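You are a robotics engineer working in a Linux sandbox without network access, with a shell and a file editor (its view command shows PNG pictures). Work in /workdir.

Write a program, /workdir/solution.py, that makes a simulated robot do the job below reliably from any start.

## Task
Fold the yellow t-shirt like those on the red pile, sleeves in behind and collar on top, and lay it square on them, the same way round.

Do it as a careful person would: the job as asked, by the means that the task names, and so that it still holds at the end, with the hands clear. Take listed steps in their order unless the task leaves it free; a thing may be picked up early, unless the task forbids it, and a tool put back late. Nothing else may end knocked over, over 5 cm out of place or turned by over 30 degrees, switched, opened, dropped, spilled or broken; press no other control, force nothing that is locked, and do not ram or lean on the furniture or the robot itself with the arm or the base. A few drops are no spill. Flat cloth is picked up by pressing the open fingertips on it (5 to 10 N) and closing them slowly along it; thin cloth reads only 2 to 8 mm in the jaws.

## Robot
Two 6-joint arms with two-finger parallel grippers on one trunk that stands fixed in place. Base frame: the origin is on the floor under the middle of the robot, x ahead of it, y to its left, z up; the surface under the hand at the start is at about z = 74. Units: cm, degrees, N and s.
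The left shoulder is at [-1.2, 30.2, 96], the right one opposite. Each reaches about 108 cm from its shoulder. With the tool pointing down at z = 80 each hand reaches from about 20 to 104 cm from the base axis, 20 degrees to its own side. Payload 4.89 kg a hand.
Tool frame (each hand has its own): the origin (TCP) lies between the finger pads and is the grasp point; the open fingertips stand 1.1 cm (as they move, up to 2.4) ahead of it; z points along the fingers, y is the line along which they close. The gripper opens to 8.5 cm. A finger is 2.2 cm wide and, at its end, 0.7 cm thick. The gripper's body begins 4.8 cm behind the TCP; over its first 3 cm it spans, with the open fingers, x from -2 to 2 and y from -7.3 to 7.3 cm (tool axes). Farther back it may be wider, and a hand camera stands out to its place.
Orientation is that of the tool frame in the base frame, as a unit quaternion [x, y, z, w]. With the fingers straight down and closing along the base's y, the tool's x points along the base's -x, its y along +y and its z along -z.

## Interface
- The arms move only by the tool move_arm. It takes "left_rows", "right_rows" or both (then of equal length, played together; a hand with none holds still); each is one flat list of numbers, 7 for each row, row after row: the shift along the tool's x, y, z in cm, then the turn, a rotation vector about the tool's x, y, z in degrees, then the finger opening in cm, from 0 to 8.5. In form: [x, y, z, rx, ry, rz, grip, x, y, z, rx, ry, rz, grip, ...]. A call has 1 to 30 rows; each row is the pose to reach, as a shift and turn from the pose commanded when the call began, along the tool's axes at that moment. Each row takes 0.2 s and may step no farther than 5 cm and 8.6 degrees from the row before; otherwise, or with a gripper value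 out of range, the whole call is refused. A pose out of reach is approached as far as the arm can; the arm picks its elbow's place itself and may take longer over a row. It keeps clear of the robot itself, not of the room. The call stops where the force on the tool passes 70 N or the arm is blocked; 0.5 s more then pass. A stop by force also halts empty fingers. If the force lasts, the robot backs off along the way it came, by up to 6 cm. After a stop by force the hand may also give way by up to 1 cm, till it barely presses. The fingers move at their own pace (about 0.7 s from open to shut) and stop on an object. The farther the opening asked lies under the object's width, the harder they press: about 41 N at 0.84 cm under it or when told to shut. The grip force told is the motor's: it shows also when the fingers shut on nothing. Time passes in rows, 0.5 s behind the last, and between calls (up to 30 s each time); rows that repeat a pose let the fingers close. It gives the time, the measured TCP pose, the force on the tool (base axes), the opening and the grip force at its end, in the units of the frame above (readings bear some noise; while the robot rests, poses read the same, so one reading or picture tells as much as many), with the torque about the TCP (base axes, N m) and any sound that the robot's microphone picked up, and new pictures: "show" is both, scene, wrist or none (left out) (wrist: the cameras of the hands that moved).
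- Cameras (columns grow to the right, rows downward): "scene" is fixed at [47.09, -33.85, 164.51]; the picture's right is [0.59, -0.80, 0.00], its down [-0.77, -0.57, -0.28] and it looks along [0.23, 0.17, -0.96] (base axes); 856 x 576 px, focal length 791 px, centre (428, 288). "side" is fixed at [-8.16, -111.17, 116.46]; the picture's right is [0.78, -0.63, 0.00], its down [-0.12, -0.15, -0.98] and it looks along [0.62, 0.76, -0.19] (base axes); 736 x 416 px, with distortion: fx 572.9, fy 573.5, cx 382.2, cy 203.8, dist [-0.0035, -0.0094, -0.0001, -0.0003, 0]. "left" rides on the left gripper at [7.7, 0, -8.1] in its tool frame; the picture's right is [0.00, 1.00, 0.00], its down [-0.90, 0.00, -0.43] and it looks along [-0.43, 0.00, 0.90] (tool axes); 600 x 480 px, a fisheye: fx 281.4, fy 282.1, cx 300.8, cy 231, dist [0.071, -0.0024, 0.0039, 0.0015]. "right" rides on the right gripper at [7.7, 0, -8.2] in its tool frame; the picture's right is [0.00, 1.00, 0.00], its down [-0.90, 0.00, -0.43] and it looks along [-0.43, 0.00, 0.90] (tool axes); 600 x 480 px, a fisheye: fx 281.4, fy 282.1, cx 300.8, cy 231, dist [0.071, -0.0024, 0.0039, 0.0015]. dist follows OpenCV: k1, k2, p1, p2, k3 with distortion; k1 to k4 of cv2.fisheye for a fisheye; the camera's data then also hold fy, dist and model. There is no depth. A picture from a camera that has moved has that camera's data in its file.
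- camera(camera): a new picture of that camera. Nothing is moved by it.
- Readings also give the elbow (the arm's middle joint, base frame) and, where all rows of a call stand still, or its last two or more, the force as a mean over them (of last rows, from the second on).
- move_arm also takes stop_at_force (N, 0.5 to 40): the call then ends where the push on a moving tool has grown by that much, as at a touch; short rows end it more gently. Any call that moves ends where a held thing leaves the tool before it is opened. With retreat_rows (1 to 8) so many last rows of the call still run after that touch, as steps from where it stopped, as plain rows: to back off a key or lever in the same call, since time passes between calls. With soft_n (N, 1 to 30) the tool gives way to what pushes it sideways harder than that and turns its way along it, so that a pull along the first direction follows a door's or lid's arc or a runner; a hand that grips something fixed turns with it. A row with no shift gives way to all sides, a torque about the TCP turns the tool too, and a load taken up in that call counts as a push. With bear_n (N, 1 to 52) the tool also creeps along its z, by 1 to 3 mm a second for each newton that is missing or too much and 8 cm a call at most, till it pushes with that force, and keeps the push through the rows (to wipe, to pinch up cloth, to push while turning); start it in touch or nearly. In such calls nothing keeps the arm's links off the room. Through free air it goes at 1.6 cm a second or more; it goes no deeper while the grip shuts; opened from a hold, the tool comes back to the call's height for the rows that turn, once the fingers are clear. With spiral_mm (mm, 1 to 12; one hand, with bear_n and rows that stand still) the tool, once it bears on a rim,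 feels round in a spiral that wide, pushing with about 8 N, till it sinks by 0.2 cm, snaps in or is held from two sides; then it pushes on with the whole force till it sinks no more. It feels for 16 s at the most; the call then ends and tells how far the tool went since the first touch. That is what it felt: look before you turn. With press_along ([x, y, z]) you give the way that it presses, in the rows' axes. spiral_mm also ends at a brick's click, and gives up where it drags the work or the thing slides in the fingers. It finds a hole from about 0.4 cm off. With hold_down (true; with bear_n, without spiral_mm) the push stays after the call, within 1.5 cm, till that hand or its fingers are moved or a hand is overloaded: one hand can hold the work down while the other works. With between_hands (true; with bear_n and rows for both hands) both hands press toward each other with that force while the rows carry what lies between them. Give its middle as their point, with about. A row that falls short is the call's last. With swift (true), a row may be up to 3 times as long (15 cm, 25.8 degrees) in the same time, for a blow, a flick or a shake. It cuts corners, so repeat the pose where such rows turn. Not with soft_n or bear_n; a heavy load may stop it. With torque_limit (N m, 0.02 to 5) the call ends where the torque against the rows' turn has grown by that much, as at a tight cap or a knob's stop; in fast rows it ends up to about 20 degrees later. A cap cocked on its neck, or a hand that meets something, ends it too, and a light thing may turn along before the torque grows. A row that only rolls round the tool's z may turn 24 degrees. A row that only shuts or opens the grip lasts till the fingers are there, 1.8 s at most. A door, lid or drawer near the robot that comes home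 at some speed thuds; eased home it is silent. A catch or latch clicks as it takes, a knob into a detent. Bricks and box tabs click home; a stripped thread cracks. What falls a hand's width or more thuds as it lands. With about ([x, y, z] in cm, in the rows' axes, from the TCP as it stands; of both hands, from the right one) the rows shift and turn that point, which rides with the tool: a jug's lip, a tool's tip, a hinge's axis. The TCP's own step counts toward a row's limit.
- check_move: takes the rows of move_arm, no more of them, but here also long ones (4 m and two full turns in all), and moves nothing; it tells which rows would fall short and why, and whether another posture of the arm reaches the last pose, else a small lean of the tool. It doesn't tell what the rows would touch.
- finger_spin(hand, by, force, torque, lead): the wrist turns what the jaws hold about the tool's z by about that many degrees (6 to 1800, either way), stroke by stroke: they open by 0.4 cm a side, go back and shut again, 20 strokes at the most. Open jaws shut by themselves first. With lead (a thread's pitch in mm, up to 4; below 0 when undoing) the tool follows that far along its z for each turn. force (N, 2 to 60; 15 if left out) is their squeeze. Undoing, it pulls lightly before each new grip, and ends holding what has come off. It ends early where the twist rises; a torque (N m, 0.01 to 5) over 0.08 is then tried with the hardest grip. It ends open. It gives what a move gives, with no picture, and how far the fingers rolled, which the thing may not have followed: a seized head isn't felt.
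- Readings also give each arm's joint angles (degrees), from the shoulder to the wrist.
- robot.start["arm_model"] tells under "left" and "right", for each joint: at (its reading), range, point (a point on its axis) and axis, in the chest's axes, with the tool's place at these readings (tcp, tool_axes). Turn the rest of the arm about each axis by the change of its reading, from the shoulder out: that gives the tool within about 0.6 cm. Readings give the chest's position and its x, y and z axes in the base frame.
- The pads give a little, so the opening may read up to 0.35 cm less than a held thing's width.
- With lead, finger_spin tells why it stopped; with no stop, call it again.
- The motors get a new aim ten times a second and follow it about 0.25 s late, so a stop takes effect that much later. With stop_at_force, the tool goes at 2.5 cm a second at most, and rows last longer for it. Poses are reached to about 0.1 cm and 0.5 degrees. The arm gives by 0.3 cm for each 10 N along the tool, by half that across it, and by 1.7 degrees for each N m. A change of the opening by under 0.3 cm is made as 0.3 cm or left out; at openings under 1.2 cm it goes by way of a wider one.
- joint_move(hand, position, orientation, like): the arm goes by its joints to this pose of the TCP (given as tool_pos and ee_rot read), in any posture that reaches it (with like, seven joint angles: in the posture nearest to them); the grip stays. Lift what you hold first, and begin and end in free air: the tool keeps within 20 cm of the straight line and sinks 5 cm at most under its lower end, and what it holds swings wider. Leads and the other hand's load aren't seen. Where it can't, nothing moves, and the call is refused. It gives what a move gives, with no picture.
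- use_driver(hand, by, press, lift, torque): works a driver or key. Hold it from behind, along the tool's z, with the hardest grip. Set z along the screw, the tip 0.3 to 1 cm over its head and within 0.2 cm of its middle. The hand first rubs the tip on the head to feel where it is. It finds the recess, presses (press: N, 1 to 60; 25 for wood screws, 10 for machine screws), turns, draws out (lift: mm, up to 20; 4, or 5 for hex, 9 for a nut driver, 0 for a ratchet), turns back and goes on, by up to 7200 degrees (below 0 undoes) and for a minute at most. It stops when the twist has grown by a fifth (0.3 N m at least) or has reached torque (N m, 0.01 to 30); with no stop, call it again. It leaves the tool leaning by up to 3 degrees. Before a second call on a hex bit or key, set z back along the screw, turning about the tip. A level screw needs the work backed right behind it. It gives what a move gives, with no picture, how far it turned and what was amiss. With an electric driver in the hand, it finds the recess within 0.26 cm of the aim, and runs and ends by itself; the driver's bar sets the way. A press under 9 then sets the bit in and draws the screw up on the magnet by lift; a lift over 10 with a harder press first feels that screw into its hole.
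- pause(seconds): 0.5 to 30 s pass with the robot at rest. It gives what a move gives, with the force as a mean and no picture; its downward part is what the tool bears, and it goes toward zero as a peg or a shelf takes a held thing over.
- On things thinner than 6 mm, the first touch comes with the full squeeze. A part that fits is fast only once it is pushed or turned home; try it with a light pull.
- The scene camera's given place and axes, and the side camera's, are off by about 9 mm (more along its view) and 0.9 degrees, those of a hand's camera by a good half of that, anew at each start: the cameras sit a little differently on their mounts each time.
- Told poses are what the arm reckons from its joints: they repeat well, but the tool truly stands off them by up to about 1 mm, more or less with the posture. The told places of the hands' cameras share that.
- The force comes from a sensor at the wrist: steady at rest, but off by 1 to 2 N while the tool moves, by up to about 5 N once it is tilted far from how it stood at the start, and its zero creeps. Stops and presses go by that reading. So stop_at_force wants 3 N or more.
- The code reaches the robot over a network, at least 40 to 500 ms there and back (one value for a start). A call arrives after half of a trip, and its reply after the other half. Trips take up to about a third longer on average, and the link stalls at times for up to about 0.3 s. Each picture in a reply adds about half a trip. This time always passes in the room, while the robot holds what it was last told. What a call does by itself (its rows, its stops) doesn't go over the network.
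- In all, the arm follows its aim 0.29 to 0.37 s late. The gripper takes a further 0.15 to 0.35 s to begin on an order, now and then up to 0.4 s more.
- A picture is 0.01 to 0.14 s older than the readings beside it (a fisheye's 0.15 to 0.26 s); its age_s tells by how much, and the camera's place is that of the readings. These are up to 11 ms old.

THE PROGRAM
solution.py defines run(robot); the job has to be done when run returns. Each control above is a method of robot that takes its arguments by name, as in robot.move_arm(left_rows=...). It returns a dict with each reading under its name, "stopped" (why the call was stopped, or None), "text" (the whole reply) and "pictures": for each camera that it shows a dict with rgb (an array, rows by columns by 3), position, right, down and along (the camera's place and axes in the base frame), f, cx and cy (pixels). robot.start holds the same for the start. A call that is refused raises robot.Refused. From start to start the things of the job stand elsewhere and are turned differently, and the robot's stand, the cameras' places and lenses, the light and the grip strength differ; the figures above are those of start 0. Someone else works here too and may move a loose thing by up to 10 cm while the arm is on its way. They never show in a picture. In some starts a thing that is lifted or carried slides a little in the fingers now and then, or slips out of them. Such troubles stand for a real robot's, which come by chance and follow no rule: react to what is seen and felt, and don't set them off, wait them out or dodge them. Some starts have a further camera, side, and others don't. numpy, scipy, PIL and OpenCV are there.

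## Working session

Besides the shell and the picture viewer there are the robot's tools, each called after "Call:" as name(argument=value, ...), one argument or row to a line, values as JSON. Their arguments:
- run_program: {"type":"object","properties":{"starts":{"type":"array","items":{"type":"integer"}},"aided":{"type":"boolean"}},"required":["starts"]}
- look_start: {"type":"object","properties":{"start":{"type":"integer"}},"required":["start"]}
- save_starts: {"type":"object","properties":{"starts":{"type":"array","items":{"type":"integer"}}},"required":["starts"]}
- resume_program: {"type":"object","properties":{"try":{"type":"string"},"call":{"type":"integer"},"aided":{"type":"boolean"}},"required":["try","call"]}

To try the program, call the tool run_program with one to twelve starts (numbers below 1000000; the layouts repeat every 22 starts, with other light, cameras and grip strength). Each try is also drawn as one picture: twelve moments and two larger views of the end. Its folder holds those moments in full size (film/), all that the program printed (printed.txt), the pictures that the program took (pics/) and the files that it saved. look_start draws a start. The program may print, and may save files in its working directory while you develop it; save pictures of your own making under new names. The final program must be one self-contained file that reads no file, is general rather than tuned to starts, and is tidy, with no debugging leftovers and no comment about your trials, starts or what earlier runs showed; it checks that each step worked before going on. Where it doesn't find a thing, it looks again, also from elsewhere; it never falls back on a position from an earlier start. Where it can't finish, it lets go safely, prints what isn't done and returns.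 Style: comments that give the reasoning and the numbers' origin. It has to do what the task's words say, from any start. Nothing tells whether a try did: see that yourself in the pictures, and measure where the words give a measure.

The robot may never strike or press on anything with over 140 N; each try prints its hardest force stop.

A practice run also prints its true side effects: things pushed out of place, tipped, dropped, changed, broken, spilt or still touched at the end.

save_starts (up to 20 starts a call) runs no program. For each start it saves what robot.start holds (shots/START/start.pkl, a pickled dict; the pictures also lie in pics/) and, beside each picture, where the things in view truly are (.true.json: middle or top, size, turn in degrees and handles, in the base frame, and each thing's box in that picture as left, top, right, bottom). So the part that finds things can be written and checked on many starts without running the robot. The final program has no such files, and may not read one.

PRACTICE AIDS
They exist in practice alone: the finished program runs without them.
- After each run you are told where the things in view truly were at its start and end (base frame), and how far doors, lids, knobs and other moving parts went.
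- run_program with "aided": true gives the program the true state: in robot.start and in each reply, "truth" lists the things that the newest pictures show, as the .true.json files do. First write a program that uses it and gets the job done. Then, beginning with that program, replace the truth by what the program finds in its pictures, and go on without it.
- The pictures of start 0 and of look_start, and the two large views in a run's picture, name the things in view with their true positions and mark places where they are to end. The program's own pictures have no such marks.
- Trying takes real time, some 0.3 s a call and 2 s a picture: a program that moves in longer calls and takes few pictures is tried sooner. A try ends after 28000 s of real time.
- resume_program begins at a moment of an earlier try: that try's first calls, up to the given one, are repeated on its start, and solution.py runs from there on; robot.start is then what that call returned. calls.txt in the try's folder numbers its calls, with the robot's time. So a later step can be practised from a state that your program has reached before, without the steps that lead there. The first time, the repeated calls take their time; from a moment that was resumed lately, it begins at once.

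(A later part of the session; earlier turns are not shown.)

```bash
cd /workdir && ls && cat mk.sh && cat exp.py && wc -l src/* solution.py
```

```text
__pycache__
dev.py
devhooks.py
e.py
ed1.py
exp.py
exp_full.py
exp_survey.py
fake.py
flap.py
fv.py
hv.py
kin.py
lg.sh
lib.py
mk.sh
mont.py
old
ov.py
pics
pv.py
runs
rv.py
shots
solution.py
src
start0
t1.py
t10.py
t11.py
t12.py
t13.py
t14.py
t15.py
t16.py
t2.py
t3.py
t4.py
t5.py
t6.py
t7.py
t8.py
t9.py
tv.py
v
xlib.py
z2.py
zv.py
cat src/*.py devhooks.py ${1:-exp.py} > solution.py; python3 -m py_compile solution.py; date
_lt=Spreader.lowest_tip; _first=[1]
def _tip(self,view):
    if not _first: return _lt(self,view)
    _first.pop()
    if START%2==0: return None
    best=_lt(self,view); ft=self.free_tips
    self.free_tips=lambda v:[t for t in ft(v) if norm(t.place-best.place)>6]
    t=_lt(self,view); del self.free_tips
    return t
Spreader.lowest_tip=_tip
Hands.DEADLINE=520
   414 src/a_base.py
   244 src/b_shapes.py
   258 src/d_hands.py
   196 src/e_spread.py
   220 src/f_fold.py
  1379 solution.py
  2711 total
```

```bash
cd /workdir && cat src/a_base.py
```

```text
import math

import cv2
import numpy as np
from scipy import ndimage
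from scipy.spatial import cKDTree
from scipy.spatial.transform import Rotation

UP = np.array([0.0, 0.0, 1.0])
OPEN = 8.5          # the gripper's widest opening
TIP = 2.4           # shut fingertips stand this far ahead of the TCP
FINGER = 1.1        # half a finger's width
ROW_S = 0.2         # a row's duration


class Trouble(Exception):
    """A step did not work, but may be tried again."""


class Spoilt(Trouble):
    """The shirt isn't as the next step needs it, and has to be spread out anew."""


class Lost(Trouble):
    """There is no way to go on."""


def unit(x):
    x = np.asarray(x, float)
    return x / max(np.linalg.norm(x), 1e-9)


def norm(x):
    return float(np.linalg.norm(x))


def heading(degrees):
    a = math.radians(degrees)
    return np.array([math.cos(a), math.sin(a)])


def angle_of(d):
    return math.degrees(math.atan2(d[1], d[0]))


def left_of(d):
    return np.array([-d[1], d[0]])


def at(xy, z):
    return np.array([xy[0], xy[1], z], float)


def sides_of(axis):
    """The matrix that takes a point to (right of the axis, along it)."""
    return np.column_stack([-left_of(axis), axis])


def leaning(tilt, toward):
    """The fingers' direction when they lean from straight down toward a heading."""
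    t = math.radians(tilt)
    return at(unit(toward[:2]) * math.sin(t), -math.cos(t))


def through(*steps):
    """Steps, each a pose for every hand, regrouped as a path for every hand."""
    return {hand: [step[hand] for step in steps] for hand in steps[0]}


# ---------------------------------------------------------------- arms

class Arm:
    """One arm's geometry, in the working frame.

    A pose is 7 numbers: the TCP, the fingers' direction, and the roll of the
    last joint. Interpolating these never winds that joint past its stop.
    """

    ROLL_LIMIT = 168.0   # the joint stops at 175

    def __init__(self, name, model, chest, chest_axes):
        self.name = name
        point = np.array(model["point"]) @ chest_axes + chest
        axis = np.array(model["axis"]) @ chest_axes
        tcp = np.array(model["tcp"]) @ chest_axes + chest
        side = unit(axis[1])

        def in_plane(d):
            return norm(d - side * (d @ side))

        self.foot = self.base = point[0]
        self.upper = in_plane(point[3] - point[1])
        self.fore = in_plane(point[4] - point[3])
        self.hand = abs((point[5] - tcp) @ unit(axis[6]))
        wrist = tcp + unit(point[6] - tcp) * self.hand
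        self.link = in_plane(wrist - point[4])
        self.offset = float((wrist - point[0]) @ side)

    def chain(self, p, fingers):
        """The last link's direction, the forearm's end, and its distance from the shoulder."""
        wrist = p - fingers * self.hand
        d = wrist - self.base
        r = max(norm(d[:2]), abs(self.offset) + 1)
        ahead = heading(angle_of(d) - math.degrees(math.asin(self.offset / r)))
        side = at(left_of(ahead), 0)
        link = unit(np.cross(fingers, side))
        end = wrist - link * self.link - side * self.offset
        return link, end, norm(end - self.base)

    def spare(self, p, fingers):
        """How much farther the arm could stretch."""
        return self.upper + self.fore - self.chain(p, fingers)[2]

    def axes(self, pose):
        z = unit(pose[3:6])
        link = self.chain(pose[:3], z)[0]
        r = math.radians(pose[6])
        x = -(link * math.cos(r) + np.cross(link, z) * math.sin(r))
        return np.column_stack([x, np.cross(z, x), z])

    def roll(self, p, fingers, front):
        """The roll that turns the hand's front (the side away from its camera) toward `front`."""
        link = self.chain(p, fingers)[0]
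        return math.degrees(math.atan2(front @ np.cross(link, fingers), front @ link))

    def pose(self, p, fingers=-UP, front=None, near=None):
        """With `near`, the fingers may swap places: the roll nearest to it is taken."""
        p, fingers = np.asarray(p, float), unit(fingers)
        roll = 0.0 if front is None else self.roll(p, fingers, np.resize(np.r_[front, 0.0], 3))
        if near is not None:
            roll += 180 * round((near - roll) / 180)
            if abs(roll) > self.ROLL_LIMIT:
                roll -= math.copysign(180, roll)
        return np.r_[p, fingers, np.clip(roll, -self.ROLL_LIMIT, self.ROLL_LIMIT)]

    def within_reach(self, pose):
        """The pose, leaned about its fingertips as far as the arm needs to reach it."""
        tips, fingers = pose[:3] + TIP * unit(pose[3:6]), unit(pose[3:6])
        away = at(unit((tips - self.base)[:2]), 0)
        for _ in range(40):
            if self.spare(tips - TIP * fingers, fingers) > 1.0:
                break
            fingers = unit(fingers + 0.015 * away)
        return np.r_[tips - TIP * fingers, fingers, pose[6]]


class Rig:
    """The robot, seen from a working frame that is later laid on the table's corner."""

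    def __init__(self, robot):
        self.robot = robot
        self.now = robot.start
        chest, axes = np.array(self.now["chest position"]), np.array(self.now["chest axes"])
        self.arms = {h: Arm(h, robot.start["arm_model"][h], chest, axes) for h in ("left", "right")}
        self.left, self.right = self.arms["left"], self.arms["right"]
        self.grip = {h: OPEN if self.width(h) > 1.5 else 0.0 for h in self.arms}
        self.camera_shift = {h: np.zeros(3) for h in self.arms}   # in the tool's axes
        self.set_frame(np.zeros(3), np.eye(3))

    def set_frame(self, origin, axes):
        self.origin, self.frame = origin, axes
        for arm in self.arms.values():
            arm.base = (arm.foot - origin) @ axes

    def time(self):
        return self.now["time_s"]

    def width(self, hand):
        return self.now[hand + "_grip_width"]

    def tcp(self, hand):
        return (np.array(self.now[hand + "_tool_pos"]) - self.origin) @ self.frame

    def axes(self, hand):
        return self.frame.T @ Rotation.from_quat(self.now[hand + "_ee_rot"]).as_matrix()

    def pose(self, hand):
        p, axes = self.tcp(hand), self.axes(hand)
        return np.r_[p, axes[:, 2], self.arms[hand].roll(p, axes[:, 2], -axes[:, 0])]

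    def picture(self, hand):
        reply = self.now
        if hand not in (reply.get("pictures") or {}):
            reply = self.robot.camera(camera=hand)
        picture = Picture(reply["pictures"][hand], self.origin, self.frame)
        picture.place += self.axes(hand) @ self.camera_shift[hand]
        return picture

    def plan(self):
        return Plan(self)


class Plan:
    """A sequence of moves, sent in as few calls as possible."""

    def __init__(self, rig):
        self.rig = rig
        self.state = {h: np.r_[rig.pose(h), rig.grip[h]] for h in rig.arms}
        self.legs = []
        self.used = set()

    def pose(self, hand):
        return self.state[hand][:7].copy()

    def go(self, left=None, right=None, speed=22.0, ease=1, grip=None):
        """Pass through the poses, both hands in step.

        `ease` averages the path over so many rows. That rounds its corners, and
        over 6 rows (a hanging shirt's period of 1.3 s) it leaves no swing.
        """
        ways = {h: np.atleast_2d(w) for h, w in (("left", left), ("right", right)) if w is not None}
        self.used |= set(ways)
        rows = {h: [s[:7]] for h, s in self.state.items()}
        for i in range(max(len(w) for w in ways.values())):
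            goals = {h: ways[h][min(i, len(ways[h]) - 1)] if h in ways else rows[h][-1] for h in rows}
            count = max(self._count(h, rows[h][-1], goals[h], speed) for h in ways)
            for h in rows:
                rows[h] += list(np.linspace(rows[h][-1], goals[h], count + 1)[1:])
        leg = {}
        for h in rows:
            path = np.array([rows[h][0]] * (ease - 1) + rows[h][1:] + [rows[h][-1]] * (ease - 1))
            path = [path[i:i + ease].mean(0) for i in range(len(path) - ease + 1)]
            if h in ways:
                path = [self.rig.arms[h].within_reach(pose) for pose in path]
            opening = grip if grip is not None and h in ways else self.state[h][7]
            leg[h] = np.c_[path, np.full(len(path), opening)]
        return self._add(leg)

    def _count(self, hand, a, b, speed):
        """Rows needed to keep under the speed and under a row's limit of 5 cm and 8.6 degrees."""
        arm = self.rig.arms[hand]
        turns = Rotation.from_matrix([arm.axes(x) for x in np.linspace(a, b, 9)])
        turn = 8 * np.degrees((turns[:-1].inv() * turns[1:]).magnitude()).max()
        return max(1, math.ceil(norm(b[:3] - a[:3]) / min(speed * ROW_S, 4.7)), math.ceil(turn / 7.8))

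    def grip(self, **openings):
        """A row that only works the fingers lasts until they are there."""
        self.used |= set(openings)
        return self._add({h: np.r_[s[:7], openings.get(h, s[7])][None] for h, s in self.state.items()})

    def wait(self, rows):
        return self._add({h: np.tile(s, (rows, 1)) for h, s in self.state.items()})

    def _add(self, leg):
        self.legs.append(leg)
        self.state = {h: leg[h][-1] for h in leg}
        return self

    def run(self, look=False, **options):
        """Returns why the robot stopped early, or None."""
        calls = []
        for leg in self.legs:
            for i in range(0, len(leg["left"]), 30):
                part = {h: leg[h][i:i + 30] for h in leg}
                if calls and len(calls[-1]["left"]) + len(part["left"]) <= 30:
                    calls[-1] = {h: np.vstack([calls[-1][h], part[h]]) for h in part}
                else:
                    calls.append(part)
        rig = self.rig
        for call in calls:
            arguments = dict(options, **{h + "_rows": self._rows(h, call[h]) for h in self.used})
            if look and call is calls[-1]:
                arguments["show"] = "wrist"
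            rig.now = rig.robot.move_arm(**arguments)
            for h in self.used:
                rig.grip[h] = float(call[h][0 if rig.now["stopped"] else -1, 7])
            if rig.now["stopped"]:
                return rig.now["stopped"]
        return None

    def _rows(self, hand, path):
        """Rows from the measured pose; a step over the limit is cut short and made up by the next."""
        p, axes = self.rig.tcp(hand), self.rig.axes(hand)
        shift, turn, rows = np.zeros(3), Rotation.identity(), []
        for pose in path:
            step = (pose[:3] - p) @ axes - shift
            shift = shift + step * min(1.0, 4.95 / max(norm(step), 1e-9))
            goal = Rotation.from_matrix(axes.T @ self.rig.arms[hand].axes(pose))
            step = (turn.inv() * goal).as_rotvec(degrees=True)
            turn = turn * Rotation.from_rotvec(step * min(1.0, 8.3 / max(norm(step), 1e-9)), degrees=True)
            rows += [*shift, *turn.as_rotvec(degrees=True), pose[7]]
        return [round(float(x), 3) for x in rows]


# ---------------------------------------------------------------- pictures

class Picture:
    """A hand camera's picture, with the camera's place in the working frame."""

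    def __init__(self, data, origin, frame):
        self.rgb = np.ascontiguousarray(data["rgb"], np.uint8)
        self.place = (np.array(data["position"]) - origin) @ frame
        self.axes = frame.T @ np.column_stack([data["right"], data["down"], data["along"]])
        self.focal = np.array([data["f"], data.get("fy", data["f"])])
        self.centre = np.array([data["cx"], data["cy"]])
        self.theta = np.linspace(0, 1.5, 301)
        self.radius = self.theta * np.polyval([*np.array(data["dist"])[::-1], 1], self.theta ** 2)

    def pixels(self, points):
        d = (points - self.place) @ self.axes
        r = np.hypot(d[..., 0], d[..., 1]) + 1e-9
        scale = np.interp(np.arctan2(r, d[..., 2]), self.theta, self.radius) / r
        return d[..., :2] * scale[..., None] * self.focal + self.centre

    def rays(self, pixels):
        d = (np.asarray(pixels, float) - self.centre) / self.focal
        r = np.hypot(d[..., 0], d[..., 1]) + 1e-9
        theta = np.interp(r, self.radius, self.theta)
        return np.concatenate([d * (np.sin(theta) / r)[..., None], np.cos(theta)[..., None]], -1) @ self.axes.T

    def clear(self):
        """Pixels inside the lens's circle that the open fingers don't cover."""
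        rows, cols = np.indices(self.rgb.shape[:2])
        x, y = (cols - self.centre[0]) / self.focal[0], (rows - self.centre[1]) / self.focal[1]
        # The open fingertips show 0.2 to 0.3 rad under the centre and 0.37 rad to each side.
        return (np.hypot(x, y) < 1.15) & ((y < 0.16) | ((abs(x) < 0.3) & (y < 0.55)))


def disc(radius):
    size = 2 * int(round(radius)) + 1
    return cv2.getStructuringElement(cv2.MORPH_ELLIPSE, (size, size))


def opened(mask, radius):
    return cv2.morphologyEx(mask.astype(np.uint8), cv2.MORPH_OPEN, disc(radius)) > 0


def closed(mask, radius):
    return cv2.morphologyEx(mask.astype(np.uint8), cv2.MORPH_CLOSE, disc(radius)) > 0


def largest(mask):
    labels, count = ndimage.label(mask)
    if count == 0:
        return mask
    return labels == 1 + np.argmax(np.bincount(labels.ravel())[1:])


class TopView:
    """A picture redrawn as seen from straight above, true to scale at one height.

    Colours are told by log(red/green) and log(blue/green), less the table's,
    which takes out shade and the camera's cast. The shirt then reads
    (0.3, -0.8), the pile (0.8, 0), wood (0.3, -0.2) and the wall (0.1, 0.05).
    """

    STEP = 0.25   # between an outline's points

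    def __init__(self, picture, low, high, z=0.0, scale=5.0):
        self.low, self.scale = np.array(low, float), scale
        cols, rows = np.ceil((np.array(high) - self.low) * scale).astype(int)
        self.grid = self.points(np.stack(np.meshgrid(np.arange(cols), np.arange(rows)), -1))
        source = picture.pixels(np.dstack([self.grid, np.full((rows, cols), z)])).astype(np.float32)
        self.rgb = cv2.remap(picture.rgb, source, None, cv2.INTER_CUBIC)
        self.seen = cv2.remap(picture.clear().astype(np.uint8), source, None, cv2.INTER_NEAREST) > 0
        r, g, b = cv2.split(np.log(cv2.GaussianBlur(self.rgb.astype(np.float32), (0, 0), 0.8) + 2))
        self.redness, self.blueness = r - g, b - g
        coloured = opened(self.seen & ((self.redness > 0.5) | (self.blueness < -0.65)), scale / 2)
        table = self.seen & (self.redness < 0.1) & (self.blueness > -0.35)
        table &= self.depth(~coloured) < 10
        if table.any():
            self.redness -= np.median(self.redness[table])
            self.blueness -= np.median(self.blueness[table])

    def points(self, cells):
        return self.low + np.asarray(cells, float) / self.scale

    def cells(self, points):
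        return (np.asarray(points, float) - self.low) * self.scale

    def sample(self, image, points):
        cells = self.cells(points)
        return ndimage.map_coordinates(np.asarray(image, np.float32), [cells[..., 1], cells[..., 0]], order=1)

    def depth(self, mask):
        """How far each cell lies inside a patch."""
        return ndimage.distance_transform_edt(mask) / self.scale

    def peak(self, image):
        return self.grid.reshape(-1, 2)[np.argmax(image)]

    def area(self, mask):
        return mask.sum() / self.scale ** 2

    def outline(self, mask):
        """A patch's outline as evenly spaced, lightly smoothed points, anticlockwise."""
        if self.area(mask) < 8:
            raise Trouble("the cloth isn't in the picture")
        contour = max(cv2.findContours(mask.astype(np.uint8), cv2.RETR_EXTERNAL, cv2.CHAIN_APPROX_NONE)[0], key=len)
        ring = self.points(contour[::1 if cv2.contourArea(contour, True) > 0 else -1, 0])
        return spaced(ndimage.gaussian_filter1d(ring, 1.0, axis=0, mode="wrap"), self.STEP)

    def yellow(self):
        return self.seen & (self.blueness < -0.42) & (self.redness < 0.62)

    def red(self):
        return self.seen & (self.redness > 0.45) & (self.blueness > -0.3)

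    def light(self):
        """The logarithm of brightness, in which seams and creases show alike in sun and shade."""
        return np.log(self.rgb[..., :2].astype(np.float32).sum(2) + 4)

    def bare(self):
        """The table's own colour; the hands are as grey, but far darker."""
        grey = self.seen & (abs(self.redness) < 0.12) & (abs(self.blueness) < 0.2)
        return grey & (self.rgb[..., 1] > 0.55 * np.median(self.rgb[grey, 1])) if grey.any() else grey

    def shirt(self):
        """The shirt, with its print."""
        return ndimage.binary_fill_holes(largest(opened(self.yellow(), 1)))

    def pile(self):
        """The largest patch of plain red; a checked pattern doesn't outlast the opening."""
        return largest(opened(self.red(), 1.5 * self.scale))
```

```bash
cd /workdir && cat src/b_shapes.py src/d_hands.py
```

```text
# ---------------------------------------------------------------- shapes

def find_table(picture, height):
    """The table's corner next to the shirt, and the direction along its near edge (base frame).

    The top is greener than the floor and the wall; both edges are found as
    the straight lines over which that steps up most.
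    """
    view = TopView(picture, picture.place[:2] - 90, picture.place[:2] + 90, height, 2.0)
    shirt, pile = view.shirt(), view.pile()
    if view.area(shirt) < 60 or view.area(pile) < 100:
        return None
    middle = view.grid[shirt].mean(0)
    plain = view.seen & ~ndimage.binary_dilation(shirt | pile, iterations=3)
    green = np.clip(-0.75 * view.redness - 0.25 * view.blueness, -0.12, 0.02)
    offsets = np.arange(-55, 0, 0.5)

    def edge(inward, span):
        points = middle + offsets[:, None, None] * inward + span[None, :, None] * left_of(inward)
        values, valid = view.sample(green, points), view.sample(plain, points) > 0.99
        steps = np.where(valid[6:] & valid[:-6], values[6:] - values[:-6], 0).mean(1)
        steps = ndimage.gaussian_filter1d(steps, 2)
        return steps.max(), offsets[3 + steps.argmax()]

    ahead = angle_of(middle)
    _, angle = max((edge(heading(a), np.arange(-70, 15))[0], a) for a in ahead + np.arange(-60, 30, 1.0))
    inward = heading(angle)
    along = -left_of(inward)
    near_step, near = edge(inward, np.arange(-40, 15))
    end_step, end = edge(along, np.arange(near + 3, near + 45))
    if min(near_step, end_step) < 0.012:
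        return None
    return middle + near * inward + end * along, along


def near_edge(view, x):
    """The table's near edge beside x, where the working frame only has it to about 1 cm."""
    green = np.clip(-0.75 * view.redness - 0.25 * view.blueness, -0.12, 0.02)
    plain = view.seen & ~ndimage.binary_dilation(view.shirt(), iterations=int(view.scale))
    ys = np.arange(-3, 3, 0.1)
    points = np.dstack(np.meshgrid(x + np.arange(-20, 20.0), ys))
    values, valid = view.sample(green, points), view.sample(plain, points) > 0.99
    steps = np.where(valid[10:] & valid[:-10], values[10:] - values[:-10], 0).mean(1)
    return ys[5 + ndimage.gaussian_filter1d(steps, 3).argmax()]


def spaced(polygon, step):
    """Evenly spaced points round a closed polygon."""
    ring = np.vstack([polygon, polygon[:1]])
    run = np.r_[0, np.cumsum(np.linalg.norm(np.diff(ring, axis=0), axis=1))]
    return np.column_stack([np.interp(np.arange(0, run[-1], step), run, ring[:, k]) for k in (0, 1)])


class Tip:
    """A corner of an outline: its place, the way it points, and how far it turns (degrees)."""

    def __init__(self, place, out, turn):
        self.place, self.out, self.turn = place, out, turn


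def find_tips(ring, least=35):
    """Corners, judged over 3 cm of the outline to each side."""
    count = int(3.0 / TopView.STEP)
    before, after = ring - np.roll(ring, count, 0), np.roll(ring, -count, 0) - ring
    turn = np.degrees(np.arctan2(before[:, 0] * after[:, 1] - before[:, 1] * after[:, 0], (before * after).sum(1)))
    peaks = (turn == ndimage.maximum_filter1d(turn, 2 * count + 1, mode="wrap")) & (turn > least)
    return [Tip(ring[i], unit(unit(before[i]) - unit(after[i])), turn[i]) for i in np.flatnonzero(peaks)]


def triangulate(first, second, point):
    """Where a tip truly is that the first picture shows over a point of the table: where both agree."""
    patch = np.dstack([*np.meshgrid(*[np.linspace(-0.7, 0.7, 15)] * 2), np.zeros((15, 15))])
    logs = [np.log(cv2.GaussianBlur(p.rgb.astype(np.float32), (0, 0), 1.0) + 2) for p in (first, second)]
    bluenesses = [image[..., 2] - image[..., 1] for image in logs]

    def mismatch(place):
        a, b = (cv2.remap(image, p.pixels(place + patch).astype(np.float32), None, cv2.INTER_LINEAR)
                for image, p in zip(bluenesses, (first, second)))
        return (a - b).var()

    ray = (first.place - at(point, 0)) / first.place[2]
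    return min((at(point, 0) + z * ray for z in np.arange(-1.0, 9.0, 0.1)), key=mismatch)


class Layout:
    """The shirt's pattern fitted to its outline, lying open with the collar away from the robot.

    Its own coordinates are x to the right of the middle line and y up from the
    hem. Only the named sides (-1 left, 1 right) are fitted; the other is folded in.
    """

    # Half of the outline, from the middle of the hem round to the neck, measured on the flat shirt.
    HALF = np.array([(0, 0), (16, 0), (17.3, 28.5), (19.8, 28.5), (25.6, 35.7), (14.8, 43.5), (6.4, 46), (5.3, 47.2), (0, 45.8)])
    HEM, ARMPIT, CUFF, COLLAR = HALF[[1, 2, 4, 7]]
    INSIDE = np.array([-1.2, 1.7])   # from the hem corner to where both fingers have cloth under them

    def __init__(self, view, sides=(-1, 1)):
        mask = view.shirt()
        ring = view.outline(mask)
        pattern = spaced(np.vstack([self.HALF, self.HALF[-2:0:-1] * (-1, 1)]), 0.5)
        pattern = pattern[np.any([side * pattern[:, 0] > -self.COLLAR[0] for side in sides], axis=0)]
        body = abs(pattern[:, 0]) <= self.ARMPIT[0]
        # Sleeves lie as they fall, while the collar has to end in the middle.
        trust = np.where(body, np.where(pattern[:, 1] > self.HALF[-1, 1] - 0.5, 5.0, 1.0), 0.1)
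        tree = cKDTree(ring)
        self.axis, self.origin = heading(90), ring.mean(0) - pattern.mean(0)
        for reach in np.geomspace(8, 1, 60):
            gaps, nearest = tree.query(self.place(pattern))
            weights = trust / (1 + (gaps / reach) ** 2)   # a rumpled stretch shouldn't pull the fit
            a, b = (np.average(p, 0, weights) for p in (pattern, ring[nearest]))
            m = (pattern - a).T @ ((ring[nearest] - b) * weights[:, None])
            self.axis = left_of(unit([m[0, 0] + m[1, 1], m[0, 1] - m[1, 0]]))
            self.origin = b - sides_of(self.axis) @ a
        self.ring = (ring - self.origin) @ sides_of(self.axis)
        self.area = view.area(mask)
        top = pattern[:, 1] > self.HALF[5, 1]
        self.top_misfit = np.percentile(gaps[top], 92)
        self.misfits = {side: np.percentile(gaps[body & ~top & (side * pattern[:, 0] > 0)], 92) for side in sides}
        self.sleeves = {side: self.edge(side, self.CUFF[1], 8) for side in sides}
        # The print, which is on the front, covers about 40 cm2.
        self.face_up = view.area(mask & ~view.yellow()) > 10

    def fits(self, side, allowance):
        """Whether a side's body follows the pattern so closely, with its sleeve out."""
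        return self.misfits[side] < allowance and self.sleeves[side] > 20

    def place(self, points):
        return self.origin + np.asarray(points) @ sides_of(self.axis).T

    def edge(self, side, y, span=1.5):
        """How far the outline reaches to one side, about the height y."""
        return (side * self.ring[abs(self.ring[:, 1] - y) < span, 0]).max(initial=0.0)

    def holds(self, side):
        """Where to pinch a side: just inside its hem corner and its cuff's outer corner."""
        low, high = (self.ring[(self.ring[:, 1] > self.ARMPIT[1] / 2) == upper] for upper in (False, True))
        hem = low[np.argmax(low @ (side, -1))] + self.INSIDE * (side, 1)
        cuff = high[np.argmax(high @ (side, 0.15))] + (-1.4 * side, -0.2)
        return {"left": hem, "right": cuff}


class Box:
    """A rectangle fitted to an outline's four sides; `axis` points along its length, to the collar."""

    def __init__(self, ring, axis):
        for _ in range(3):
            local = ring @ sides_of(axis)
            low, high = np.percentile(local, [3, 97], axis=0)
            local -= (low + high) / 2
            # Corners are rounded, so each side is judged by its middle 70 %.
            inner = abs(local) < 0.35 * (high - low)
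            flanks = [np.polyfit(*local[(side * local[:, 0] > 0) & inner[:, 1]].T[::-1], 1) for side in (-1, 1)]
            # The fold's edge is nearly straight; the collar's end is taken at the collar's points.
            ends = np.median(local[(local[:, 1] < 0) & inner[:, 0], 1]), np.percentile(local[inner[:, 0], 1], 95)
            self.centre = sides_of(axis) @ ((low + high) / 2 + ((flanks[0][1] + flanks[1][1]) / 2, sum(ends) / 2))
            self.width, self.length = flanks[1][1] - flanks[0][1], ends[1] - ends[0]
            axis = unit(sides_of(axis) @ ((flanks[0][0] + flanks[1][0]) / 2, 1))
        self.axis, self.ring = axis, ring

    def point(self, across, along):
        """A place in the box, given in halves of its width and length."""
        return self.centre + sides_of(self.axis) @ (across * self.width / 2, along * self.length / 2)

    def corners(self):
        return np.array([self.point(*c) for c in ((-1, -1), (1, -1), (1, 1), (-1, 1))])

    def beyond(self, points):
        """How far points lie outside the box (below 0: inside)."""
        return (abs((points - self.centre) @ sides_of(self.axis)) - (self.width / 2, self.length / 2)).max(-1)

    def follow(self, view):
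        """Shift and turn the box to where it holds most red and least bare table; hidden parts don't count."""
        evidence = view.red().astype(np.float32) - view.bare()
        cells = np.arange(-17 * view.scale, 17 * view.scale + 1) / view.scale
        around, axis = self.centre + np.dstack(np.meshgrid(cells, cells)), self.axis
        fits = []
        for turn in sorted(range(-30, 31, 3), key=abs):
            self.axis = heading(angle_of(axis) + turn)
            score = cv2.filter2D(evidence, -1, (self.beyond(around) < 0).astype(np.float32), borderType=cv2.BORDER_CONSTANT)
            if turn == 0:
                # A move must win by a strip 1.2 cm wide, which is more than this oblique view errs by.
                fits.append((view.sample(score, self.centre[None])[0] + 1.2 * self.length * view.scale ** 2, self.centre, axis))
            fits.append((score.max(), view.peak(score), self.axis))
        log("follow", np.array([fits[0][0], max(f[0] for f in fits[1:])]) / view.scale ** 2, max(fits[1:], key=lambda fit: fit[0])[1] - self.centre)  # DEV
        _, self.centre, self.axis = max(fits, key=lambda fit: fit[0])


def collar_end(view, mask):
    """The direction from a folded shirt's middle to its collar, whose seams show as fine dark lines."""
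    centre, _, turn = cv2.minAreaRect(view.outline(mask).astype(np.float32))
    light = np.log(cv2.GaussianBlur(view.rgb[..., 0].astype(np.float32), (0, 0), 0.12 * view.scale) + 2)
    seams = cv2.morphologyEx(light, cv2.MORPH_BLACKHAT, disc(0.7 * view.scale))
    inner = view.depth(mask) > 1.6

    def score(way):
        patch = inner & (np.linalg.norm(view.grid - centre - 9 * way, axis=2) < 6)
        return np.mean(seams[patch] ** 2) if patch.any() else 0.0

    return max((heading(turn + a) for a in (0, 90, 180, 270)), key=score)


def collar_offset(view, mask, box):
    """How far the collar lies beside a folded shirt's middle: its seam is an arc of 5 to 7 cm radius."""
    seams = cv2.morphologyEx(cv2.GaussianBlur(view.light(), (0, 0), 0.1 * view.scale), cv2.MORPH_BLACKHAT, disc(0.5 * view.scale))
    # Capped and rooted, a seam that is seen all along outscores one deep crease.
    seams = np.sqrt(ndimage.gaussian_filter(np.minimum(seams, 0.25) * (view.depth(mask) > 0.5), 0.2 * view.scale))
    angles = np.radians(np.arange(-60, 61, 5))
    arc = np.c_[np.sin(angles), 1 - np.cos(angles)]
    xs, ys, radii = np.meshgrid(np.arange(-6, 6.1, 0.25), np.arange(-7.5, -3.9, 0.25), (5, 6, 7))
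    arcs = np.stack([xs, ys], -1)[..., None, :] + radii[..., None, None] * arc
    return xs.ravel()[view.sample(seams, box.point(0, 1) + arcs @ sides_of(box.axis).T).mean(-1).argmax()]


def faults(view, pile, allowance):
    """What keeps the shirt on the pile from being neat, given the allowance in size and place."""
    # Closing by 1 cm takes in the print's letters, which reach the fold's edge.
    mask = ndimage.binary_fill_holes(closed(view.shirt(), view.scale))
    shirt = Box(view.outline(mask), pile.axis)
    edges = np.array([pile.beyond(shirt.point(*side)) for side in ((-1, 0), (1, 0), (0, -1), (0, 1))])
    whole = view.outline(largest(mask | opened(view.red(), 0.3 * view.scale)))
    tint = view.redness - np.median(view.redness[mask])
    # Away from the print, the rim and the collar, brightness changes by 30 % a cm only at a crease.
    plain = (view.depth(view.yellow() & (abs(tint) < 0.12)) > 0.7) & (view.depth(mask) > 1.5)
    plain &= np.linalg.norm(view.grid - shirt.point(0, 1), axis=2) > 7.5
    creases = plain & (ndimage.gaussian_gradient_magnitude(view.light(), 0.25 * view.scale) * view.scale > 0.3)
    measures = {
        "its size": (max(abs(shirt.width - pile.width), abs(shirt.length - pile.length)), allowance),
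        "its edges": (abs(edges).max(), allowance),
        # Corners reach farther than sides; the red is looked at too, in case the pile has moved.
        "its place": (max(pile.beyond(shirt.ring).max(), shirt.beyond(whole).max()), allowance + 0.5),
        "a part that sticks out": (shirt.beyond(shirt.ring).max(), 0.6 * allowance + 0.15),
        # The shoulders' slope alone takes 2.5 cm off the far corners.
        "its corners": (cKDTree(shirt.ring).query(shirt.corners())[0].max(), allowance + 1.3),
        "creases": (view.area(creases), 5 * allowance),
        # Of the print's 40 cm2, up to 15 go round the fold.
        "a hidden front": (40 - view.area(mask & (tint > 0.3)), 19),
        "its collar": (abs(collar_offset(view, mask, shirt)), allowance + 0.6),
    }
    show(view, [], [pile.corners(), shirt.corners()])  # DEV
    log("final", edges, shirt.width - pile.width, shirt.length - pile.length, angle_of(shirt.axis) - angle_of(pile.axis), collar_offset(view, mask, shirt))  # DEV
    print("final", edges, round(shirt.width - pile.width, 1), round(shirt.length - pile.length, 1), {k: round(float(v[0]), 1) for k, v in measures.items()})  # DEV
    return [name for name, (value, limit) in measures.items() if value > limit]


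# ---------------------------------------------------------------- hands at the table

class Hands:
    """Looking at the table and pinching cloth on it, in the table's frame.

    x runs along the near edge from the corner by the wall, y into the table,
    z up from its top. A hand is placed by its shut fingertips.
    """

    TABLE = 74.0      # the robot's data give the table's height roughly; it is then felt
    DEADLINE = 950.0  # s; a go without mishaps takes 210, so this leaves room for four
    PRESS = 0.38      # the arm gives 0.3 cm per 10 N: about 5 N with open fingers, 12 N shut
    PINCH = 4.0       # this opening gathers a pleat 2 cm high, which fills the pads
    CLEAR = 4.5       # from a pinch to the pile: the open finger's outside, at the pile's height
    HOLDING = 0.12    # empty jaws read under 0.05 cm, two layers of the shirt 0.2 or more
    # Corners of the gripper's body and of its camera, in the tool's frame.
    HULL = np.array([(x, s * y, z) for s in (-1, 1) for x, y, z in
                     ((2, 7.3, -5), (-2, 7.3, -5), (-4.5, 4.5, -12), (10.5, 2.5, -8))])

    def __init__(self, robot):
        self.rig = Rig(robot)
        self.arms = self.rig.arms
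        self.pile, self.pile_top = None, 4.0   # a guess, until the top has been felt

    def room(self, hand, pose, other=None):
        """What is left of the arm's reach, and of its way to the wall, its own base and the other wrist."""
        arm, p, fingers = self.arms[hand], pose[:3], pose[3:6]
        wrist = p - fingers * arm.hand
        room = min(arm.spare(p, fingers) - 1.5, p[0] + (self.HULL @ arm.axes(pose)[0]).min(),
                   norm((wrist - arm.base)[:2]) - 29.0)   # the arm refuses to fold up closer than 28 cm
        if hand == "left":
            # The forearm, about 5.5 cm thick to each side, runs one wrist offset nearer the wall than the hand.
            room = min(room, wrist[0] - abs(arm.offset) - 5.5)
        if other is not None:
            room = min(room, norm(wrist - other[:3] + other[3:6] * arm.hand) - 17.0)
        return room

    def first_with_room(self, hand, poses, other=None):
        options = []
        for pose in poses:
            options.append((self.room(hand, pose, other), pose))
            if options[-1][0] >= 0:
                break
        return max(options, key=lambda option: option[0])[1]

    def pose(self, hand, xy, z, front=heading(90), level=False, other=None):
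        """The fingertips' lowest point at (xy, z), the jaws closing across `front`.

        Where the arm needs it the hand leans away from the shoulder or toward the
        wall; with `level` only in the plane of `front`, so both fingertips touch alike.
        """
        arm, front = self.arms[hand], unit(front)
        away = np.asarray(xy) - arm.base[:2]
        turns = (0, 30, 60, 90) if hand == "left" else (0, 30, 180)
        ways = [front * np.sign(front @ away)] if level else [heading(angle_of(away) + a) for a in turns]

        def leaned(tilt, toward):
            fingers = leaning(tilt, toward)
            return arm.pose(at(xy, z + FINGER * math.sin(math.radians(tilt))) - TIP * fingers, fingers, front)

        return self.first_with_room(hand, (leaned(t, way) for t in range(0, 70, 3) for way in ways), other)

    def poses(self, level=False, **spots):
        """Poses for spots (xy, z, front); the right wrist makes way for the left."""
        poses = {}
        for hand in sorted(spots):
            poses[hand] = self.pose(hand, *spots[hand], level=level, other=poses.get("left"))
        return poses

    def front_for(self, hand, xy, wish, either=True):
        """The front nearest to the wish with which the hand can pinch at xy.

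        Leaning by over 36 degrees would bring the hand's camera down on the table.
        """
        def cost(front):
            pose = self.pose(hand, xy, 0, front, level=True)
            tilt = math.degrees(math.acos(min(1.0, -pose[5])))
            short = max(0.0, -self.room(hand, pose))
            off = math.degrees(math.acos(min(1.0, abs(front @ unit(wish)))))
            return off + 0.6 * tilt + 10 * max(0.0, tilt - 36) + 100 * short + 0.05 * abs(pose[6])

        angles = np.r_[np.arange(-60, 61, 10), np.arange(120, 241, 10) if either else []]
        return min((heading(angle_of(wish) + a) for a in angles), key=cost)

    def tips(self, hand):
        return self.rig.tcp(hand) + TIP * self.rig.axes(hand)[:, 2]

    def front(self, hand):
        return -self.rig.axes(hand)[:2, 0]

    def holds(self, hand):
        return self.rig.grip[hand] == 0 and self.rig.width(hand) > self.HOLDING

    def go(self, **move):
        return self.rig.plan().go(**move)

    def run(self, plan, look=False, **options):
        """Carry out a plan; raises Trouble unless the hands arrive with what they held."""
        held = [h for h in self.arms if self.holds(h)]
        stopped = plan.run(look, **options)
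        note(self.rig, stopped, plan)  # DEV
        for hand in held:
            if self.rig.grip[hand] == 0 and not self.holds(hand):
                raise Spoilt(f"the shirt slipped from the {hand} hand")
        if stopped and "stop_at_force" not in options:
            raise Trouble(stopped)
        if not stopped and max(norm(plan.state[h][:3] - self.rig.tcp(h)) for h in plan.used) > 2.5:
            raise Trouble("an arm fell short of its aim")
        return stopped

    def parked(self):
        """The left hand off the table, and farther from the wall than its forearm reaches."""
        return self.pose("left", (36, -26), 26)

    def view(self, hand, centre=(48, 28), span=(52, 36), z=0.3, scale=5.0):
        view = TopView(self.rig.picture(hand), np.subtract(centre, span), np.add(centre, span), z, scale)
        show(view)  # DEV
        return view

    def look_at(self, xy, z, front=heading(90), **others):
        """Take a picture with the right hand's open fingers over xy."""
        self.run(self.go(right=self.pose("right", xy, z, front), grip=OPEN, ease=2, **others).wait(1), look=True)

    def look(self):
        """The whole working area; from 50 cm up the camera sees 60 cm between the picture's top and the fingers."""
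        if self.rig.time() > self.DEADLINE:
            raise Lost("too much time has gone")
        for xy in ((35, 26), (65, 22)):
            self.look_at(xy, 50, left=self.parked())
            self.follow_pile()
            view = self.view("right")
            if view.area(view.shirt()) > 60:
                return view
        raise Lost("the yellow shirt is nowhere on the table")

    def follow_pile(self):
        """Whether the right hand's newest picture shows that the pile has been moved."""
        before = self.pile.centre
        self.pile.follow(TopView(self.rig.picture("right"), before - 28, before + 28, self.pile_top - 1, 4.0))
        return self.pile.centre is not before

    def feel(self, xy, z):
        """The height of the surface at xy, found with a light touch within 3 cm of z."""
        self.run(self.go(right=[self.pose("right", xy, z + 12), self.pose("right", xy, z + 3)], grip=0.0, ease=2).wait(1))
        touched = self.run(self.go(right=self.pose("right", xy, z - 3), speed=2), stop_at_force=3.5)
        height = self.tips("right")[2]
        self.run(self.go(right=self.pose("right", xy, z + 10)))
        if not touched:
            raise Trouble("the fingers met nothing where the pictures show a surface")
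        return height

    def find_table(self):
        """Lay the working frame on the table's corner, looking from 65 cm above it."""
        rig = self.rig
        rig.set_frame(np.zeros(3), np.eye(3))
        for bearing, distance in ((-3, 54), (-30, 54), (-15, 40), (-55, 50)):
            xy = rig.right.base[:2] + distance * heading(bearing)
            self.run(self.go(right=rig.right.pose(at(xy, self.TABLE + 56), front=heading(bearing - 42))).wait(1), look=True)
            found = find_table(rig.picture("right"), self.TABLE)
            if found:
                corner, along = found
                rig.set_frame(at(corner, self.TABLE), np.column_stack([at(along, 0), at(left_of(along), 0), UP]))
                return
        raise Lost("no table with a yellow shirt and a red pile was found")

    def survey(self):
        """Find the table and the pile, feel their heights, and correct the right camera's given place."""
        rig = self.rig
        self.find_table()
        view = self.view("right", (60, 28), (64, 36))
        free = view.depth(view.bare()) * (abs(view.grid - (40, 28)) < 18).all(2)
        pile = view.grid[view.pile()].mean(0)
        self.run(self.go(left=self.parked(), right=self.pose("right", (40, 28), 30)))
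        rig.set_frame(rig.origin + UP * self.feel(view.peak(free), 0), rig.frame)

        # From one spot, facing two opposite ways, the camera's mounting error shifts the pile opposite ways.
        places = []
        for front in (heading(180), heading(0)):
            self.look_at(pile + 7.7 * front, 34, front)
            view = self.view("right", pile, 30, self.pile_top - 1)
            places.append(view.grid[view.pile()].mean(0))
        error = (places[0] - places[1]) / 2
        if norm(error) < 2:
            rig.camera_shift["right"] += at(error, 0) @ rig.axes("right")
        log("table", rig.origin, "camera", error, places)  # DEV
        pile = np.mean(places, 0)
        self.pile_top = self.feel(pile, self.pile_top)

        # An error along the camera's view would scale the pile, and shows as a shift between two views.
        first, second = (self.pile_from(pile, aside).centre for aside in (-7, 7))
        error = (second[0] - first[0]) / 14 * (rig.picture("right").place[2] - self.pile_top + 1)
        if abs(error) < 2:
            rig.camera_shift["right"] += error * UP @ rig.axes("right")
        log("height", error, first, second)  # DEV
        self.measure_pile(pile)

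    def pile_from(self, xy, aside=0.0):
        """Look straight down on the pile, whose rounded edges lie 1 cm under its top."""
        self.look_at(xy + (aside, 6), self.pile_top + 24)
        view = self.view("right", xy, 28, self.pile_top - 1, 8.0)
        mask = view.pile()
        return Box(view.outline(mask), collar_end(view, mask))

    def measure_pile(self, xy):
        """Measure the pile, again from nearer if it has been moved."""
        for _ in range(3):
            self.pile = self.pile_from(xy)
            log("pile", self.pile_top, self.pile.centre, angle_of(self.pile.axis), self.pile.width, self.pile.length)  # DEV
            if norm(self.pile.centre - xy) < 4:
                return
            xy = self.pile.centre
        raise Trouble("the pile couldn't be measured")

    def close_tip(self, hand, tip):
        """A tip that was seen from afar, found again in the hand's newest picture."""
        view = self.view(hand, tip.place, 16, 1.0, 8.0)
        inside = ndimage.binary_erosion(view.seen, iterations=4)
        tips = [t for t in find_tips(view.outline(view.shirt()))
                if t.out @ tip.out > 0.4 and view.sample(inside, t.place[None])[0] > 0.9]
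        if not tips:
            raise Trouble("a corner of the shirt is no longer where it was")
        return max(tips, key=lambda t: 0.5 * (t.place - tip.place) @ tip.out - norm(t.place - tip.place))

    def pinch(self, opening=PINCH, floor=0.0, **spots):
        """Press the open fingertips on the cloth and shut them along it; spots are (xy, front)."""
        def poses(z):
            return self.poses(True, **{h: (xy, floor + z, front) for h, (xy, front) in spots.items()})

        self.run(self.rig.plan().go(**through(poses(10), poses(3)), grip=opening, ease=2)
                 .go(**poses(-self.PRESS), speed=7).wait(1).grip(**dict.fromkeys(spots, 0.0)))
        missed = [h for h in spots if not self.holds(h)]
        if missed:
            self.run(self.rig.plan().grip(**dict.fromkeys(spots, opening)).go(**poses(10)))
            raise Trouble(f"the {missed[0]} hand caught no cloth")

    def release(self, *hands, sweep=np.zeros(2), **rises):
        """Open just enough to free the pleat, and rise clear of it; a low sweep first rolls it out flat."""
        def moved(share, up):
            return self.poses(**{h: (self.tips(h)[:2] + share * sweep, self.tips(h)[2] + (up or share * rises.get(h, 4.0)),
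                                     self.front(h)) for h in hands})

        self.run(self.rig.plan().grip(**dict.fromkeys(hands, 2.5)).go(**through(moved(1, 0), moved(1.2, 8)), speed=15))

    def let_go(self):
        """Free both hands. What one still holds is drawn out over the table, so that its corners show."""
        holding = [h for h in self.arms if self.holds(h)]
        others = [h for h in self.arms if h not in holding[-1:]]
        self.release(*others)
        if holding:
            hand = holding[-1]
            away = {"left": self.parked()} if hand == "right" else {"right": self.pose("right", (75, 25), 40)}
            here = self.tips(hand)
            path = [self.pose(hand, here[:2], max(here[2], 25), self.front(hand)), self.pose(hand, (42, 21), 54),
                    self.pose(hand, (34, 17), 28), self.pose(hand, (18, 10), 3)]
            self.run(self.go(**{hand: path}, **away, ease=4))
            self.release(hand)
```

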